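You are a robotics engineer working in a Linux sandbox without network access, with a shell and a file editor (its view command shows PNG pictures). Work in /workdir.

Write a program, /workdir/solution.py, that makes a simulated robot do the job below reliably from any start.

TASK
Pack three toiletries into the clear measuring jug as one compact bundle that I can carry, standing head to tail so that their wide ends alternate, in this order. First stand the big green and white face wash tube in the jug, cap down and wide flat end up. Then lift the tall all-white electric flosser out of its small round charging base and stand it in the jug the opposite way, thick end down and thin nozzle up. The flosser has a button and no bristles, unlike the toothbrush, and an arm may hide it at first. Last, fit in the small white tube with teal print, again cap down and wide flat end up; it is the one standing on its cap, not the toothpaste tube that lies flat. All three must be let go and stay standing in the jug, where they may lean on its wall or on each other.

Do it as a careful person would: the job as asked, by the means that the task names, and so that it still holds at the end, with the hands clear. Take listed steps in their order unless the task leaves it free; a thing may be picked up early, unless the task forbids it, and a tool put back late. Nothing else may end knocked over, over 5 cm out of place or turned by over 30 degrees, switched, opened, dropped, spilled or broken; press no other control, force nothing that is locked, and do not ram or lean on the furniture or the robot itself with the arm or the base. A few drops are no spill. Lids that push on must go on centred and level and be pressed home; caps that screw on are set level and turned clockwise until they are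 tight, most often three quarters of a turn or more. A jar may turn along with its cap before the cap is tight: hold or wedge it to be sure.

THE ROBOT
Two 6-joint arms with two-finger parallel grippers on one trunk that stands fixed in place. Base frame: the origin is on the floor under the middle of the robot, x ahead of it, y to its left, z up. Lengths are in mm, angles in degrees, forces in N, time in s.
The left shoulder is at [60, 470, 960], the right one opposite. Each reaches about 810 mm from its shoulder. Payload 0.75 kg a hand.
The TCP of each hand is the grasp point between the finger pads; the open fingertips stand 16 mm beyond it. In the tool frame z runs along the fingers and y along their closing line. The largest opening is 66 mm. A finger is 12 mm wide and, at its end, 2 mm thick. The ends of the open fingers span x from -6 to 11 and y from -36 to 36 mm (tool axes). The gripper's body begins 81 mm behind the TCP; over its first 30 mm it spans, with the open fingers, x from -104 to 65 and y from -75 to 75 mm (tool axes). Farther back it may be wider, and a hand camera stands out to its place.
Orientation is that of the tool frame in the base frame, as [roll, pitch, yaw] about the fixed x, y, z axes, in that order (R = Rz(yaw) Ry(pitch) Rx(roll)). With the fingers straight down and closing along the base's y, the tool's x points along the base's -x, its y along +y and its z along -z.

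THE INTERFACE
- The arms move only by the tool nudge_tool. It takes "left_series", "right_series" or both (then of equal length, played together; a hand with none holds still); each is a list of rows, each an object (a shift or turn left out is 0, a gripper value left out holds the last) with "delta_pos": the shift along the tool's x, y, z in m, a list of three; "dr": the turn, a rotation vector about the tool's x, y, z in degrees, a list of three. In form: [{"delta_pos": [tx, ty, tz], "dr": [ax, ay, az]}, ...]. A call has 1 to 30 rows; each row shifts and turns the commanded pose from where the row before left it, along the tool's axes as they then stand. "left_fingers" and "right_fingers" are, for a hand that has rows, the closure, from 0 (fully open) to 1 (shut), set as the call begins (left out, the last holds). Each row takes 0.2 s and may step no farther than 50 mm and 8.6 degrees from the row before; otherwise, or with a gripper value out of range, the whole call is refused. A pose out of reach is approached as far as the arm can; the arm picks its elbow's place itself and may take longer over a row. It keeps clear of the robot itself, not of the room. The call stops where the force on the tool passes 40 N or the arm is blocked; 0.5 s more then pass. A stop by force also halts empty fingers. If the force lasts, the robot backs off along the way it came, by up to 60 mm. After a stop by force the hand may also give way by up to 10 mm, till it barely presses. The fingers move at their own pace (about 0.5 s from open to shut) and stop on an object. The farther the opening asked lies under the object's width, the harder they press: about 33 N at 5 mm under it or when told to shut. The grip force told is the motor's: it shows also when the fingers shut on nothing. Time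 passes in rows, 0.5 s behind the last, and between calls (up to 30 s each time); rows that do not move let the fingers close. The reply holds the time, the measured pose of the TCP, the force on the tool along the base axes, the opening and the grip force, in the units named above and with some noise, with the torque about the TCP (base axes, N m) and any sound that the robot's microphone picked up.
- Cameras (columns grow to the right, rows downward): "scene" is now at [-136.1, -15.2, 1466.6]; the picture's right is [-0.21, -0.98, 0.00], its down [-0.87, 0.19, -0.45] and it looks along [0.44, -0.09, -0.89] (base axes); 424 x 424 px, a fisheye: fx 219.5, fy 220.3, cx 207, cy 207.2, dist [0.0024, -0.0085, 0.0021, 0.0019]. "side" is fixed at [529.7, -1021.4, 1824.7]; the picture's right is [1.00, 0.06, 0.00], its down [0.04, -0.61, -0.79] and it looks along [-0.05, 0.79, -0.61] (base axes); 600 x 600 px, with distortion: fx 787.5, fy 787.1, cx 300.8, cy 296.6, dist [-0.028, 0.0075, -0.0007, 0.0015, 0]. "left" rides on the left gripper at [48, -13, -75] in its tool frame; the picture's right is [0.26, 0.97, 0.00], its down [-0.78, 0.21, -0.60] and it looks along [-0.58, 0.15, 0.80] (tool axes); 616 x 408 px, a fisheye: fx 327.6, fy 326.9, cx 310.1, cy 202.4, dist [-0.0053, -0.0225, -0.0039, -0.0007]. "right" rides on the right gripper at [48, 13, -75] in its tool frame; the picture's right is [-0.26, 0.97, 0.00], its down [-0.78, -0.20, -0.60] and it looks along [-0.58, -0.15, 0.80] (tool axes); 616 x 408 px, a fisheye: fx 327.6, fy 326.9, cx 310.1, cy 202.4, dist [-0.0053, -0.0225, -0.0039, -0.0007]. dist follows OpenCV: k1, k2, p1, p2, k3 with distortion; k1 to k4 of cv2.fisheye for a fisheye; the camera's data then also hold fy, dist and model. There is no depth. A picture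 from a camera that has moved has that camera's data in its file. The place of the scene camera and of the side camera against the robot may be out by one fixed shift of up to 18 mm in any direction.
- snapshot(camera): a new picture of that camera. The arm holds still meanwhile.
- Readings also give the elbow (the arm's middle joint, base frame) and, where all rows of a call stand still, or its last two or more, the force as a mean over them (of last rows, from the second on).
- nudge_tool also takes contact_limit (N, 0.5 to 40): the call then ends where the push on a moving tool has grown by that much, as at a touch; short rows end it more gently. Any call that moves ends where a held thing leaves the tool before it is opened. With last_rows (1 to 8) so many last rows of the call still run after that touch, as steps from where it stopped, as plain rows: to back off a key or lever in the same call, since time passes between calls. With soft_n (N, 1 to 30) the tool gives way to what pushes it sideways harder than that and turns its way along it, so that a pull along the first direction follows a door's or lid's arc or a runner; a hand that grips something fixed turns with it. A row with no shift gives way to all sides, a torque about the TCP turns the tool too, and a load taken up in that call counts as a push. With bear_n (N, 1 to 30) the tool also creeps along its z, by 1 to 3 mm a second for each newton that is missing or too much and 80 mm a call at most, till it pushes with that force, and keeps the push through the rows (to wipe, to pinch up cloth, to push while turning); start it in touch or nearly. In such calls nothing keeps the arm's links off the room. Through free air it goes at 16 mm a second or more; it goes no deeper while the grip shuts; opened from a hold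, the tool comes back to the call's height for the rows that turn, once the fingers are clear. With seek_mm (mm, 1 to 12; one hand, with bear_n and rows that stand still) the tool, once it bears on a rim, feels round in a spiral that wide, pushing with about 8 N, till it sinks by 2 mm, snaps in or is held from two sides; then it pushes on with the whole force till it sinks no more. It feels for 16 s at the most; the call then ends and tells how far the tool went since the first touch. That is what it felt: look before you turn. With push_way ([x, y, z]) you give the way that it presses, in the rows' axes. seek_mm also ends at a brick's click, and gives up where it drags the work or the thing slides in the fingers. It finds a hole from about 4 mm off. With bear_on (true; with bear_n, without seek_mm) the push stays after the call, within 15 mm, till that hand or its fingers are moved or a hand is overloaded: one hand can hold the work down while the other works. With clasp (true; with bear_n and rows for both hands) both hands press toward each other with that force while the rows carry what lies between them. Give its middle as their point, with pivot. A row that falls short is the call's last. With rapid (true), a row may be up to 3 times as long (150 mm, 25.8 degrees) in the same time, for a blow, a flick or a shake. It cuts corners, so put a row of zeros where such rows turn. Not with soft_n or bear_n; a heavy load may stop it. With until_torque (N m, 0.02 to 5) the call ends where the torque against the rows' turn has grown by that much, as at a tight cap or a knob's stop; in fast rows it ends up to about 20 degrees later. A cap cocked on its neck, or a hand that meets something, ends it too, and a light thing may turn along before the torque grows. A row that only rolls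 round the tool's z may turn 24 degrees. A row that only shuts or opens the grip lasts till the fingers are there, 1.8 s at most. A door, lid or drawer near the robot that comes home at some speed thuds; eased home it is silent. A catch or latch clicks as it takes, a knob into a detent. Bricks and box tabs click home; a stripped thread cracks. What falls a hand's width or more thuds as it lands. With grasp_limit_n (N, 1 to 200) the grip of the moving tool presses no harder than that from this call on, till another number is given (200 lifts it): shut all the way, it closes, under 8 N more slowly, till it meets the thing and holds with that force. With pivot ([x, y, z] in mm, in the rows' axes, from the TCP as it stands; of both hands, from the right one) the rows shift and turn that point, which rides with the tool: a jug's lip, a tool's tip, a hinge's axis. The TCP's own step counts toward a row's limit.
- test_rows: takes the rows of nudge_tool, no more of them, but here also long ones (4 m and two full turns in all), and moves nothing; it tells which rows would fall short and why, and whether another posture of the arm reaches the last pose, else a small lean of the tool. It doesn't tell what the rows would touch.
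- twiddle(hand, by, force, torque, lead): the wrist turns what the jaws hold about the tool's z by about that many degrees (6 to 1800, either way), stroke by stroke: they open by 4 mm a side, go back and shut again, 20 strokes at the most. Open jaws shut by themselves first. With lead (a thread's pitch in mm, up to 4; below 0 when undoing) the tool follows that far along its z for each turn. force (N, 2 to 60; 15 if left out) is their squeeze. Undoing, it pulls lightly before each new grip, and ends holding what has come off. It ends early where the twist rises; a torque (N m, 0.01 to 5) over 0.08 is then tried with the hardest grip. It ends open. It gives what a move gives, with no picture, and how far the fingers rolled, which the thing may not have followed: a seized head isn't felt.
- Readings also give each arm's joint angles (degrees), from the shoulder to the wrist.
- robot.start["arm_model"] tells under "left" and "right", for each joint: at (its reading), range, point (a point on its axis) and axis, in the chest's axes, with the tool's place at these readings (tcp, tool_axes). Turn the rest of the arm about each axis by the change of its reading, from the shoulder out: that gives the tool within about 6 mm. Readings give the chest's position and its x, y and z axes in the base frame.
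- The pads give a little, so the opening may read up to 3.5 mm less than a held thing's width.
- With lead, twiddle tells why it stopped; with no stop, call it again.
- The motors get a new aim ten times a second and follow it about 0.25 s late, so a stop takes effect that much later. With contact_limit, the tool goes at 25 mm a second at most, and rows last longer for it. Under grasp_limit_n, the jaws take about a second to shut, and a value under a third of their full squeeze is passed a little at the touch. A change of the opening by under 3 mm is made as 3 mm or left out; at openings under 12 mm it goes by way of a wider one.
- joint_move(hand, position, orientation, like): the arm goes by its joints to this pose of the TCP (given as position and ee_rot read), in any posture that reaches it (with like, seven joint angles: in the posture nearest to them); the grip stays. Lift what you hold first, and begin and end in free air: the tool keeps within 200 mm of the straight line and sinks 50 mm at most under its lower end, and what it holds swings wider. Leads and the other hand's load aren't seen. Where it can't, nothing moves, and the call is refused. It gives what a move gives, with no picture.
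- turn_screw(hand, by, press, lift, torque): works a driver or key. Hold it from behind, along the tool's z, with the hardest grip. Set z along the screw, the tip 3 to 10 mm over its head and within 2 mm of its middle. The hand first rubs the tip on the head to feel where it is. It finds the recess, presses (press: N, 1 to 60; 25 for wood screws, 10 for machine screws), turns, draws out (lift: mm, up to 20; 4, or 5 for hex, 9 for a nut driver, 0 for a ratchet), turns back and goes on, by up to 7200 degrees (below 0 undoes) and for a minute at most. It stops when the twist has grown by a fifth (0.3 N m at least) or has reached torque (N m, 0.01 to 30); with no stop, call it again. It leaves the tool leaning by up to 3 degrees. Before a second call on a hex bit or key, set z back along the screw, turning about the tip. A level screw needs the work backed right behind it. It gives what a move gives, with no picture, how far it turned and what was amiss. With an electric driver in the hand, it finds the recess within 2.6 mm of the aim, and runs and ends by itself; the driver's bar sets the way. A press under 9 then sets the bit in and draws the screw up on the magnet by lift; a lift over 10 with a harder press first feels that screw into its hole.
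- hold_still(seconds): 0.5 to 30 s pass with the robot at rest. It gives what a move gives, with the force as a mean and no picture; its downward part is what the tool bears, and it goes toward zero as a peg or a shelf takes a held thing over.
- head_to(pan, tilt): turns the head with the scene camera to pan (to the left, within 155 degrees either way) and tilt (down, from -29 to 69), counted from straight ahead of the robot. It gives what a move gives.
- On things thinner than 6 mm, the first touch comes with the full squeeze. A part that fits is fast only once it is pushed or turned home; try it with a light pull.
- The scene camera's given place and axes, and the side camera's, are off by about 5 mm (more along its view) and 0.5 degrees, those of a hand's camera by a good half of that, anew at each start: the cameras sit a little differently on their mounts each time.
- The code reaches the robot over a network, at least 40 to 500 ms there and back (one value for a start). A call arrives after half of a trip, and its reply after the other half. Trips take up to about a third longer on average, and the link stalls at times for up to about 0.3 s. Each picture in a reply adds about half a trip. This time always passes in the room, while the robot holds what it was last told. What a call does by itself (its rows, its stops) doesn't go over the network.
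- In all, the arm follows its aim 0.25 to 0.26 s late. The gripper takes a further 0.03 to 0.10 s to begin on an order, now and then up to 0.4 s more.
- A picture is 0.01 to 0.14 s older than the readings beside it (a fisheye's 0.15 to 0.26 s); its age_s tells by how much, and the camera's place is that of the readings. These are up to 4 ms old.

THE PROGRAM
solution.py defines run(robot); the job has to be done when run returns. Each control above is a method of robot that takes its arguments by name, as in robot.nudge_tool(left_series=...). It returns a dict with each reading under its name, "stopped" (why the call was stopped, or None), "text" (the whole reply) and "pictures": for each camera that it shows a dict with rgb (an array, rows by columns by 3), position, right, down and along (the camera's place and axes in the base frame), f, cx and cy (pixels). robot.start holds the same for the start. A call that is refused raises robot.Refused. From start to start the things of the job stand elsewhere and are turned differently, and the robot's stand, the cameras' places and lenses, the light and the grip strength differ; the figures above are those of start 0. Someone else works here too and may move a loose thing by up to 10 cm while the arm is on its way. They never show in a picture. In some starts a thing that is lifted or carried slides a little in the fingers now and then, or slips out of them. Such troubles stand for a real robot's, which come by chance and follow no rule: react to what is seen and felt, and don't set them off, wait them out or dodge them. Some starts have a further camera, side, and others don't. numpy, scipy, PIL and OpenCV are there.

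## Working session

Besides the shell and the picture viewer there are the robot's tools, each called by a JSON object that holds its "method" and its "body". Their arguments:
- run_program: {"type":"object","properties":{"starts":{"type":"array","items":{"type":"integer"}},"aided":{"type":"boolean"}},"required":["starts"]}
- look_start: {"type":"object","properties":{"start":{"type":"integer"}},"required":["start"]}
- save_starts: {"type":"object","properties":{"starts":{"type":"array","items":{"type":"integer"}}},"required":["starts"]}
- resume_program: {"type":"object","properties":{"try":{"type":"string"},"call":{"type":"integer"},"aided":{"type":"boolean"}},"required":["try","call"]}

Start 0 reads:
clock: 0.0
left_position: [275.7, 92.0, 1162.5]
left_ee_rot: [179.3, -0.3, 180.0]
left_force: [0.6, -0.4, 1.2]
left_wrist_torque: [0.0, 0.02, 0.01]
left_opening: 66.0
left_grip_force: 0.0
left_joint angles: [60.3, 25.2, 0.0, 33.4, 0.0, 122.2, 60.2]
left_elbow: [150.0, 312.0, 1205.9]
right_position: [253.4, -141.2, 1162.9]
right_ee_rot: [-179.4, -0.5, -180.0]
right_force: [-0.8, 0.2, -1.0]
right_wrist_torque: [0.0, 0.05, 0.02]
right_opening: 66.0
right_grip_force: 0.0
right_joint angles: [59.4, 9.5, 0.0, 57.7, 0.2, 113.6, 59.4]
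right_elbow: [114.9, -377.3, 1246.0]
chest position: [-0.1, -0.1, 960.1]
chest axes: [[1.0, -0.0002, 0.0], [0.0002, 1.0, 0.0], [0.0, 0.0, 1.0]]
head pan, tilt: [-12.1, 63.2]
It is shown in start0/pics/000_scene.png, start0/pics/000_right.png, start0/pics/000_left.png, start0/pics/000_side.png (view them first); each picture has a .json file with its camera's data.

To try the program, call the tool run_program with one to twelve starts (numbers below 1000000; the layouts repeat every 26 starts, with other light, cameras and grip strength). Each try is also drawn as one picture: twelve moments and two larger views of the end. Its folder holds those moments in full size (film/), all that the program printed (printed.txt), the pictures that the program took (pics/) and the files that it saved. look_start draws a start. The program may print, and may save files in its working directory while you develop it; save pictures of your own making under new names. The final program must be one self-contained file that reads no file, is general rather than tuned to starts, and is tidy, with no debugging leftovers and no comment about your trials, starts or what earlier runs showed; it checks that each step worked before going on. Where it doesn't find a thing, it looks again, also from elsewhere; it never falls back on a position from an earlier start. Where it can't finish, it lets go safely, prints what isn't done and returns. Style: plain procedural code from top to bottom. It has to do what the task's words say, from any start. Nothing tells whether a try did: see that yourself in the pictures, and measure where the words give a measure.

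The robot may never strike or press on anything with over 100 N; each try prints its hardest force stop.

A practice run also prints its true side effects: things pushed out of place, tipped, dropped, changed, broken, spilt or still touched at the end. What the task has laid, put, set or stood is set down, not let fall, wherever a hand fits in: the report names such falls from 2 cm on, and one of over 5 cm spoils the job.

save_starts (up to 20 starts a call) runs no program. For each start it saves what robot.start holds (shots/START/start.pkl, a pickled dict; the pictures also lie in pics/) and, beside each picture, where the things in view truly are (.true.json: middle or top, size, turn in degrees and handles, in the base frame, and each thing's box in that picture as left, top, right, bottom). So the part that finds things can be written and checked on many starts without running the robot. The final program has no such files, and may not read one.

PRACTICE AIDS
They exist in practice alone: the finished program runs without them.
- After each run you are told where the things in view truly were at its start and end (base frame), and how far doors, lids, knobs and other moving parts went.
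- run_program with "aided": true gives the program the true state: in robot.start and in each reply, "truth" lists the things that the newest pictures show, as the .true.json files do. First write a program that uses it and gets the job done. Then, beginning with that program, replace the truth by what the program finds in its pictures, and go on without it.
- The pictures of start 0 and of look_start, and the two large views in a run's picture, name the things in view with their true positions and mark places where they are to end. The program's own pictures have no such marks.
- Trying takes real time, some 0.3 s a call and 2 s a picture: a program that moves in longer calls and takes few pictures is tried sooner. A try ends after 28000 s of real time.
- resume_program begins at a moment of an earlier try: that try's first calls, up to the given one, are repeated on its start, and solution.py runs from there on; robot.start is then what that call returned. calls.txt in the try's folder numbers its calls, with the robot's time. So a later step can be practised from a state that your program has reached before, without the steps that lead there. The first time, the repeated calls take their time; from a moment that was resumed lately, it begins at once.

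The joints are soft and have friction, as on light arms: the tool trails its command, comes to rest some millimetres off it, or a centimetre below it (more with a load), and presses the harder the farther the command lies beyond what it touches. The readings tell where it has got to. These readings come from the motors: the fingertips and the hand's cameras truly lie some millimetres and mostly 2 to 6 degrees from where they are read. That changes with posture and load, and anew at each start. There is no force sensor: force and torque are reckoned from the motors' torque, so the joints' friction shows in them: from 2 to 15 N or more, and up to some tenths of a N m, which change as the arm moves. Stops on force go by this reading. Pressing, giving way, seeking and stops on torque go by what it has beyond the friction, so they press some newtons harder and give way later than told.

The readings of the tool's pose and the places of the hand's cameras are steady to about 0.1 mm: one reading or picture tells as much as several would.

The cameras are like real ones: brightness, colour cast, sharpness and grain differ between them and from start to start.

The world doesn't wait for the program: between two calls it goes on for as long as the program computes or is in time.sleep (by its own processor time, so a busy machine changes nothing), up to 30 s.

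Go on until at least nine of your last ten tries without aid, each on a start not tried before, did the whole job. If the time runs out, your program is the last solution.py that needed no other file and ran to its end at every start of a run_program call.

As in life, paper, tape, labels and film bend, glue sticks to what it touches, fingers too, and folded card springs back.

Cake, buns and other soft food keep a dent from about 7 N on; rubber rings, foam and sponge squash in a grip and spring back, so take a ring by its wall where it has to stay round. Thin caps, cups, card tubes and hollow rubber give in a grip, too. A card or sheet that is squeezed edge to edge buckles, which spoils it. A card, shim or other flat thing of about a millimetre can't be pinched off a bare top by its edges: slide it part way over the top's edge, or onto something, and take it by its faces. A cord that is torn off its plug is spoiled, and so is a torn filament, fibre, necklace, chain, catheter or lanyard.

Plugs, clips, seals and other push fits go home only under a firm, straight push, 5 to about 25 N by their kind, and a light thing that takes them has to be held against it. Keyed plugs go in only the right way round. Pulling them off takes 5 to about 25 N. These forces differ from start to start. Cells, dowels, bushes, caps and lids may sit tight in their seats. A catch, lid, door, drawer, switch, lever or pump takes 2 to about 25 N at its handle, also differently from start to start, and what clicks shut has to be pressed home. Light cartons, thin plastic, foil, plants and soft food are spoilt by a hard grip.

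```bash
cd /workdir; ls -laR . | head -50; nproc; free -g; python3 -c "import numpy, scipy, cv2, PIL; print(numpy.__version__, scipy.__version__, cv2.__version__, PIL.__version__)"; python3 --version; pip list 2>/dev/null
```

```text
.:
total 16
drwxr-xr-x  4 agent agent 4096 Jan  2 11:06 .
drwxr-xr-x 22 root  root  4096 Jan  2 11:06 ..
drwxr-xr-x  2 agent agent 4096 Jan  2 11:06 pics
drwxr-xr-x  3 agent agent 4096 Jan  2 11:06 start0

./pics:
total 8
drwxr-xr-x 2 agent agent 4096 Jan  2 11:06 .
drwxr-xr-x 4 agent agent 4096 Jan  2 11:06 ..

./start0:
total 12
drwxr-xr-x 3 agent agent 4096 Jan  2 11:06 .
drwxr-xr-x 4 agent agent 4096 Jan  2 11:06 ..
drwxr-xr-x 2 agent agent 4096 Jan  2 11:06 pics

./start0/pics:
total 1536
drwxr-xr-x 2 agent agent   4096 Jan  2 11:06 .
drwxr-xr-x 3 agent agent   4096 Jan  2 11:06 ..
-rw-r--r-- 1 agent agent    271 Jan  1  1970 000_left.json
-rw-r--r-- 1 agent agent 353378 Jan  1  1970 000_left.png
-rw-r--r-- 1 agent agent    277 Jan  1  1970 000_right.json
-rw-r--r-- 1 agent agent 376492 Jan  1  1970 000_right.png
-rw-r--r-- 1 agent agent    274 Jan  1  1970 000_scene.json
-rw-r--r-- 1 agent agent 267863 Jan  1  1970 000_scene.png
-rw-r--r-- 1 agent agent    274 Jan  1  1970 000_side.json
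-rw-r--r-- 1 agent agent 542158 Jan  1  1970 000_side.png
2
               total        used        free      shared  buff/cache   available
Mem:               3           0           3           0           0           3
Swap:              0           0           0
2.3.5 1.16.1 4.12.0 12.3.0
Python 3.13.15
```

View /workdir/start0/pics/000_scene.png

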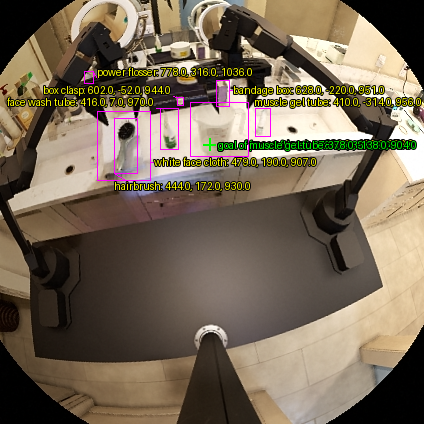

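View /workdir/start0/pics/000_side.png

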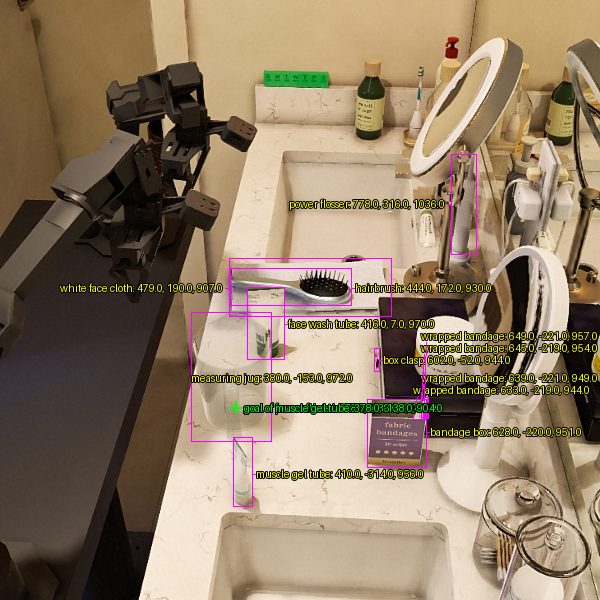

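View /workdir/start0/pics/000_left.png

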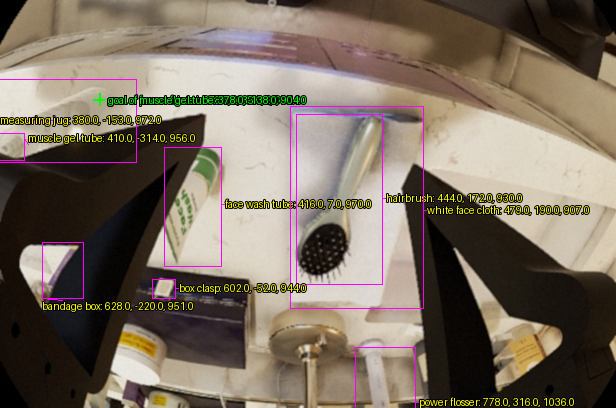

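View /workdir/start0/pics/000_right.png

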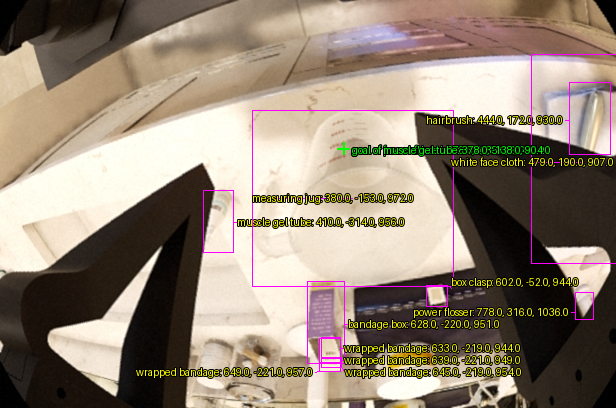

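{"method": "save_starts", "body": {"starts": [0,1,2,3,4,5,6,7,8,9,10,11,12,13,14,15,16,17,18,19]}}

```text
shots/0: start.pkl, pics/000_scene.true.json, pics/000_right.true.json, pics/000_left.true.json, pics/000_side.true.json
shots/1: start.pkl, pics/000_scene.true.json, pics/000_right.true.json, pics/000_left.true.json, pics/000_side.true.json
shots/2: start.pkl, pics/000_scene.true.json, pics/000_right.true.json, pics/000_left.true.json, pics/000_side.true.json
shots/3: start.pkl, pics/000_scene.true.json, pics/000_right.true.json, pics/000_left.true.json, pics/000_side.true.json
shots/4: start.pkl, pics/000_scene.true.json, pics/000_right.true.json, pics/000_left.true.json, pics/000_side.true.json
shots/5: start.pkl, pics/000_scene.true.json, pics/000_right.true.json, pics/000_left.true.json, pics/000_side.true.json
shots/6: start.pkl, pics/000_scene.true.json, pics/000_right.true.json, pics/000_left.true.json, pics/000_side.true.json
shots/7: start.pkl, pics/000_scene.true.json, pics/000_right.true.json, pics/000_left.true.json, pics/000_side.true.json
shots/8: start.pkl, pics/000_scene.true.json, pics/000_right.true.json, pics/000_left.true.json, pics/000_side.true.json
shots/9: start.pkl, pics/000_scene.true.json, pics/000_right.true.json, pics/000_left.true.json, pics/000_side.true.json
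shots/10: start.pkl, pics/000_scene.true.json, pics/000_right.true.json, pics/000_left.true.json, pics/000_side.true.json
shots/11: start.pkl, pics/000_scene.true.json, pics/000_right.true.json, pics/000_left.true.json, pics/000_side.true.json
shots/12: start.pkl, pics/000_scene.true.json, pics/000_right.true.json, pics/000_left.true.json, pics/000_side.true.json
shots/13: start.pkl, pics/000_scene.true.json, pics/000_right.true.json, pics/000_left.true.json, pics/000_side.true.json
shots/14: start.pkl, pics/000_scene.true.json, pics/000_right.true.json, pics/000_left.true.json, pics/000_side.true.json
shots/15: start.pkl, pics/000_scene.true.json, pics/000_right.true.json, pics/000_left.true.json, pics/000_side.true.json
shots/16: start.pkl, pics/000_scene.true.json, pics/000_right.true.json, pics/000_left.true.json, pics/000_side.true.json
shots/17: start.pkl, pics/000_scene.true.json, pics/000_right.true.json, pics/000_left.true.json, pics/000_side.true.json
shots/18: start.pkl, pics/000_scene.true.json, pics/000_right.true.json, pics/000_left.true.json, pics/000_side.true.json
shots/19: start.pkl, pics/000_scene.true.json, pics/000_right.true.json, pics/000_left.true.json, pics/000_side.true.json
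```

```bash
cd /workdir; cat start0/pics/*.json
```

```text
{"position": [229.1, 79.5, 1238.8], "right": [-0.256, 0.9666, 0.014], "down": [0.7799, 0.198, 0.5937], "along": [0.5711, 0.1629, -0.8045], "f": 327.6, "cx": 310.1, "cy": 202.4, "fy": 326.9, "dist": [-0.0053, -0.0225, -0.0039, -0.0007], "model": "fisheye", "age_s": 0.217}{"position": [205.5, -126.5, 1237.7], "right": [0.255, 0.9669, -0.0128], "down": [0.7817, -0.1983, 0.5914], "along": [0.5693, -0.1608, -0.8063], "f": 327.6, "cx": 310.1, "cy": 202.4, "fy": 326.9, "dist": [-0.0053, -0.0225, -0.0039, -0.0007], "model": "fisheye", "age_s": 0.226}{"position": [-136.1, -15.2, 1466.6], "right": [-0.2099, -0.9777, 0.0], "down": [-0.8731, 0.1874, -0.4502], "along": [0.4401, -0.0945, -0.8929], "f": 219.5, "cx": 207.0, "cy": 207.2, "fy": 220.3, "dist": [0.0024, -0.0085, 0.0021, 0.0019], "model": "fisheye", "age_s": 0.222}{"position": [529.7, -1021.4, 1824.7], "right": [0.9982, 0.0593, 0.0], "down": [0.0362, -0.6093, -0.7921], "along": [-0.047, 0.7907, -0.6104], "f": 787.5, "cx": 300.8, "cy": 296.6, "fy": 787.1, "dist": [-0.028, 0.0075, -0.0007, 0.0015, 0], "model": "radial", "age_s": 0.125}
```

{"method": "save_starts", "body": {"starts": [20,21,22,23,24,25,26,27,28,29,30,31,32,33,34,35,36,37,38,39]}}

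```text
shots/20: start.pkl, pics/000_scene.true.json, pics/000_right.true.json, pics/000_left.true.json, pics/000_side.true.json
shots/21: start.pkl, pics/000_scene.true.json, pics/000_right.true.json, pics/000_left.true.json, pics/000_side.true.json
shots/22: start.pkl, pics/000_scene.true.json, pics/000_right.true.json, pics/000_left.true.json, pics/000_side.true.json
shots/23: start.pkl, pics/000_scene.true.json, pics/000_right.true.json, pics/000_left.true.json, pics/000_side.true.json
shots/24: start.pkl, pics/000_scene.true.json, pics/000_right.true.json, pics/000_left.true.json, pics/000_side.true.json
shots/25: start.pkl, pics/000_scene.true.json, pics/000_right.true.json, pics/000_left.true.json, pics/000_side.true.json
shots/26: start.pkl, pics/000_scene.true.json, pics/000_right.true.json, pics/000_left.true.json, pics/000_side.true.json
shots/27: start.pkl, pics/000_scene.true.json, pics/000_right.true.json, pics/000_left.true.json, pics/000_side.true.json
shots/28: start.pkl, pics/000_scene.true.json, pics/000_right.true.json, pics/000_left.true.json, pics/000_side.true.json
shots/29: start.pkl, pics/000_scene.true.json, pics/000_right.true.json, pics/000_left.true.json, pics/000_side.true.json
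shots/30: start.pkl, pics/000_scene.true.json, pics/000_right.true.json, pics/000_left.true.json, pics/000_side.true.json
shots/31: start.pkl, pics/000_scene.true.json, pics/000_right.true.json, pics/000_left.true.json, pics/000_side.true.json
shots/32: start.pkl, pics/000_scene.true.json, pics/000_right.true.json, pics/000_left.true.json, pics/000_side.true.json
shots/33: start.pkl, pics/000_scene.true.json, pics/000_right.true.json, pics/000_left.true.json, pics/000_side.true.json
shots/34: start.pkl, pics/000_scene.true.json, pics/000_right.true.json, pics/000_left.true.json, pics/000_side.true.json
shots/35: start.pkl, pics/000_scene.true.json, pics/000_right.true.json, pics/000_left.true.json, pics/000_side.true.json
shots/36: start.pkl, pics/000_scene.true.json, pics/000_right.true.json, pics/000_left.true.json, pics/000_side.true.json
shots/37: start.pkl, pics/000_scene.true.json, pics/000_right.true.json, pics/000_left.true.json, pics/000_side.true.json
shots/38: start.pkl, pics/000_scene.true.json, pics/000_right.true.json, pics/000_left.true.json, pics/000_side.true.json
shots/39: start.pkl, pics/000_scene.true.json, pics/000_right.true.json, pics/000_left.true.json, pics/000_side.true.json
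```

```bash
cd /workdir; ls -R shots/0; cat shots/0/pics/000_side.true.json; echo; python3 -c "
import pickle,pprint
import numpy as np
d=pickle.load(open('shots/0/start.pkl','rb'))
for k,v in d.items():
    if k=='pictures':
        for c,p in v.items(): print(c,{a:(b if a!='rgb' else (b.shape,b.dtype)) for a,b in p.items()})
    else: print(k,repr(v))
"
```

```text
shots/0:
pics
start.pkl

shots/0/pics:
000_left.json
000_left.png
000_left.true.json
000_right.json
000_right.png
000_right.true.json
000_scene.json
000_scene.png
000_scene.true.json
000_side.json
000_side.png
000_side.true.json
{"time_s": 0.0, "things": [{"name": "face wash tube", "centre": [416.0, 7.0, 970.0], "size": [62.0, 40.0, 140.0], "yaw": -170.0, "tilt": 0, "foot_top_z": [900.0, 1040.0], "box": [247, 287, 284, 359]}, {"name": "jug", "top": [378.0, -138.0, 904.0], "size": [72.0, 72.0], "yaw": -84.0}, {"name": "power flosser", "centre": [778.0, 316.0, 1036.0], "size": [30.0, 30.0, 237.0], "yaw": -78.0, "tilt": 0, "foot_top_z": [917.0, 1155.0], "box": [451, 154, 476, 254]}, {"name": "muscle gel tube", "centre": [410.0, -314.0, 956.0], "size": [40.0, 26.0, 112.0], "yaw": 122.0, "tilt": 0, "foot_top_z": [900.0, 1012.0], "box": [233, 437, 252, 506]}, {"name": "measuring jug", "centre": [380.0, -153.0, 972.0], "size": [173.0, 120.0, 145.0], "yaw": -84.0, "tilt": 0, "foot_top_z": [900.0, 1045.0], "handles": [[389.0, -232.0, 980.0]], "box": [191, 312, 271, 441]}, {"name": "hairbrush", "centre": [444.0, 172.0, 930.0], "size": [235.0, 66.0, 44.0], "yaw": -7.0, "tilt": 3, "foot_top_z": [907.0, 954.0], "box": [230, 268, 351, 305]}, {"name": "white face cloth", "centre": [479.0, 190.0, 907.0], "corners": [[639.0, 136.0, 908.0], [620.0, 280.0, 915.0], [320.0, 239.0, 916.0], [336.0, 98.0, 905.0]], "top_z": 927.0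, "own_corners": [[336.0, 98.0, 905.0], [340.0, 102.0, 910.0], [639.0, 136.0, 908.0], [636.0, 139.0, 903.0]], "lies_open": 0.5, "box": [229, 258, 391, 316]}, {"name": "box clasp", "centre": [602.0, -52.0, 944.0], "handles": [[601.0, -53.0, 933.0]], "moves": "turns", "axis": [-0.02, 1.0, 0.0], "pivot": [604.0, -52.0, 960.0], "now": -0.0, "shut_open": [0.0, 80.0], "box": [374, 348, 379, 371]}, {"name": "bandage box", "centre": [628.0, -220.0, 951.0], "size": [37.0, 78.0, 102.0], "yaw": -90.0, "tilt": 0, "foot_top_z": [900.0, 1002.0], "box": [367, 399, 426, 467]}, {"name": "wrapped bandage", "centre": [633.0, -219.0, 944.0], "corners": [[662.0, -234.0, 996.0], [662.0, -204.0, 996.0], [591.0, -204.0, 902.0], [591.0, -234.0, 902.0]], "top_z": 996.0, "own_corners": [[591.0, -204.0, 902.0], [591.0, -234.0, 902.0], [662.0, -234.0, 996.0], [662.0, -204.0, 996.0]], "lies_open": 0.68, "box": [413, 406, 423, 419]}, {"name": "wrapped bandage", "centre": [639.0, -221.0, 949.0], "corners": [[665.0, -236.0, 1004.0], [665.0, -206.0, 1004.0], [602.0, -206.0, 902.0], [602.0, -236.0, 902.0]], "top_z": 1004.0, "own_corners": [[602.0, -206.0, 902.0], [602.0, -236.0, 902.0], [665.0, -236.0, 1004.0], [665.0, -206.0, 1004.0]], "lies_open": 0.6, "box": [421, 403, 425, 419]}, {"name": "wrapped bandage", "centre": [645.0, -219.0, 954.0], "corners": [[667.0, -234.0, 1010.0], [667.0, -204.0, 1010.0], [614.0, -204.0, 902.0], [614.0, -234.0, 902.0]], "top_z": 1010.0, "own_corners": [[614.0, -204.0, 902.0], [614.0, -234.0, 902.0], [667.0, -234.0, 1010.0], [667.0, -204.0, 1010.0]], "lies_open": 0.49, "box": [421, 399, 427, 417]}, {"name": "wrapped bandage", "centre": [649.0, -221.0, 957.0], "corners": [[668.0, -236.0, 1014.0], [668.0, -206.0, 1014.0], [622.0, -206.0, 902.0], [622.0, -236.0, 902.0]], "top_z":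 1014.0, "own_corners": [[622.0, -206.0, 902.0], [622.0, -236.0, 902.0], [668.0, -236.0, 1014.0], [668.0, -206.0, 1014.0]], "lies_open": 0.45, "box": [424, 397, 428, 418]}]}
stopped None
text 'clock: 0.0\nleft_position: [275.7, 92.0, 1162.5]\nleft_ee_rot: [179.3, -0.3, 180.0]\nleft_force: [0.6, -0.4, 1.2]\nleft_wrist_torque: [0.0, 0.02, 0.01]\nleft_opening: 66.0\nleft_grip_force: 0.0\nleft_joint angles: [60.3, 25.2, 0.0, 33.4, 0.0, 122.2, 60.2]\nleft_elbow: [150.0, 312.0, 1205.9]\nright_position: [253.4, -141.2, 1162.9]\nright_ee_rot: [-179.4, -0.5, -180.0]\nright_force: [-0.8, 0.2, -1.0]\nright_wrist_torque: [0.0, 0.05, 0.02]\nright_opening: 66.0\nright_grip_force: 0.0\nright_joint angles: [59.4, 9.5, 0.0, 57.7, 0.2, 113.6, 59.4]\nright_elbow: [114.9, -377.3, 1246.0]\nchest position: [-0.1, -0.1, 960.1]\nchest axes: [[1.0, -0.0002, 0.0], [0.0002, 1.0, 0.0], [0.0, 0.0, 1.0]]\nhead pan, tilt: [-12.1, 63.2]'
clock 0.0
left_position [275.7, 92.0, 1162.5]
left_ee_rot [179.3, -0.3, 180.0]
left_force [0.6, -0.4, 1.2]
left_wrist_torque [0.0, 0.02, 0.01]
left_opening 66.0
left_grip_force 0.0
left_joint angles [60.3, 25.2, 0.0, 33.4, 0.0, 122.2, 60.2]
left_elbow [150.0, 312.0, 1205.9]
right_position [253.4, -141.2, 1162.9]
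right_ee_rot [-179.4, -0.5, -180.0]
right_force [-0.8, 0.2, -1.0]
right_wrist_torque [0.0, 0.05, 0.02]
right_opening 66.0
right_grip_force 0.0
right_joint angles [59.4, 9.5, 0.0, 57.7, 0.2, 113.6, 59.4]
right_elbow [114.9, -377.3, 1246.0]
chest position [-0.1, -0.1, 960.1]
chest axes [[1.0, -0.0002, 0.0], [0.0002, 1.0, 0.0], [0.0, 0.0, 1.0]]
head pan, tilt [-12.1, 63.2]
scene {'position': array([-136.1,  -15.2, 1466.6]), 'right': array([-0.2099, -0.9777,  0.    ]), 'down': array([-0.8731,  0.1874, -0.4502]), 'along': array([ 0.4401, -0.0945, -0.8929]), 'f': 219.5, 'cx': 207.0, 'cy': 207.2, 'fy': 220.3, 'dist': array([ 0.0024, -0.0085,  0.0021,  0.0019]), 'model': 'fisheye', 'age_s': 0.222, 'rgb': ((424, 424, 3), dtype('uint8'))}
right {'position': array([ 205.5, -126.5, 1237.7]), 'right': array([ 0.255 ,  0.9669, -0.0128]), 'down': array([ 0.7817, -0.1983,  0.5914]), 'along': array([ 0.5693, -0.1608, -0.8063]), 'f': 327.6, 'cx': 310.1, 'cy': 202.4, 'fy': 326.9, 'dist': array([-0.0053, -0.0225, -0.0039, -0.0007]), 'model': 'fisheye', 'age_s': 0.226, 'rgb': ((408, 616, 3), dtype('uint8'))}
left {'position': array([ 229.1,   79.5, 1238.8]), 'right': array([-0.256 ,  0.9666,  0.014 ]), 'down': array([0.7799, 0.198 , 0.5937]), 'along': array([ 0.5711,  0.1629, -0.8045]), 'f': 327.6, 'cx': 310.1, 'cy': 202.4, 'fy': 326.9, 'dist': array([-0.0053, -0.0225, -0.0039, -0.0007]), 'model': 'fisheye', 'age_s': 0.217, 'rgb': ((408, 616, 3), dtype('uint8'))}
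side {'position': array([  529.7, -1021.4,  1824.7]), 'right': array([0.9982, 0.0593, 0.    ]), 'down': array([ 0.0362, -0.6093, -0.7921]), 'along': array([-0.047 ,  0.7907, -0.6104]), 'f': 787.5, 'cx': 300.8, 'cy': 296.6, 'fy': 787.1, 'dist': array([-0.028 ,  0.0075, -0.0007,  0.0015,  0.    ]), 'model': 'radial', 'age_s': 0.125, 'rgb': ((600, 600, 3), dtype('uint8'))}
arm_model {'left': {'at': [60.3, 25.23, 0.0, 33.39, 0.0, 122.18, 60.25], 'range': [[-175.0, 175.0], [-104.0, 70.0], [0.0, 0.0], [2.0, 178.0], [-175.0, 175.0], [-105.0, 126.0], [-175.0, 175.0]], 'point': [[60.0, 470.0, -48.0], [60.0, 470.0, 0.0], [60.0, 470.0, 0.0], [150.0, 312.1, 246.0], [234.6, 163.8, 350.1], [276.9, 89.6, 402.2], [276.2, 90.9, 297.5]], 'axis': [[0.0, 0.0, -1.0], [0.8687, 0.4954, 0.0], [0.0, 0.0, 0.0], [0.8687, 0.4954, 0.0], [-0.4229, 0.7416, -0.5207], [0.8687, 0.4954, 0.0], [0.0069, -0.0121, 0.9999]], 'slides': [False, False, False, False, False, False, False], 'tcp': [275.6, 92.1, 202.5], 'tool_axes': [[-1.0, 0.0001, 0.0061], [0.0002, 0.9999, 0.0121], [-0.0061, 0.0121, -0.9999]]}, 'right': {'at': [59.44, 9.46, 0.0, 57.74, 0.18, 113.64, 59.41], 'range': [[-175.0, 175.0], [-104.0, 70.0], [0.0, 0.0], [2.0, 178.0], [-175.0, 175.0], [-105.0, 126.0], [-175.0, 175.0]], 'point': [[60.0, -470.0, -48.1], [60.0, -470.0, 0.0], [60.0, -470.0, 0.0], [114.9, -376.9, 286.1], [208.7, -218.2, 363.6], [255.5, -138.8, 402.4], [254.5, -140.0, 297.7]], 'axis': [[0.0, 0.0, 1.0], [-0.8611, 0.5084, 0.0], [0.0, 0.0, 0.0], [-0.8611, 0.5084, 0.0], [0.4687, 0.7938, 0.3875], [-0.8617, 0.5074, 0.0028], [-0.0098, -0.0112, -0.9999]], 'slides': [False, False, False, False, False, False, False], 'tcp': [253.6, -141.0, 202.7], 'tool_axes': [[-1.0, -0.001, 0.0091], [-0.0011, 0.9999, -0.0112], [-0.009, -0.0112, -0.9999]]}}
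```

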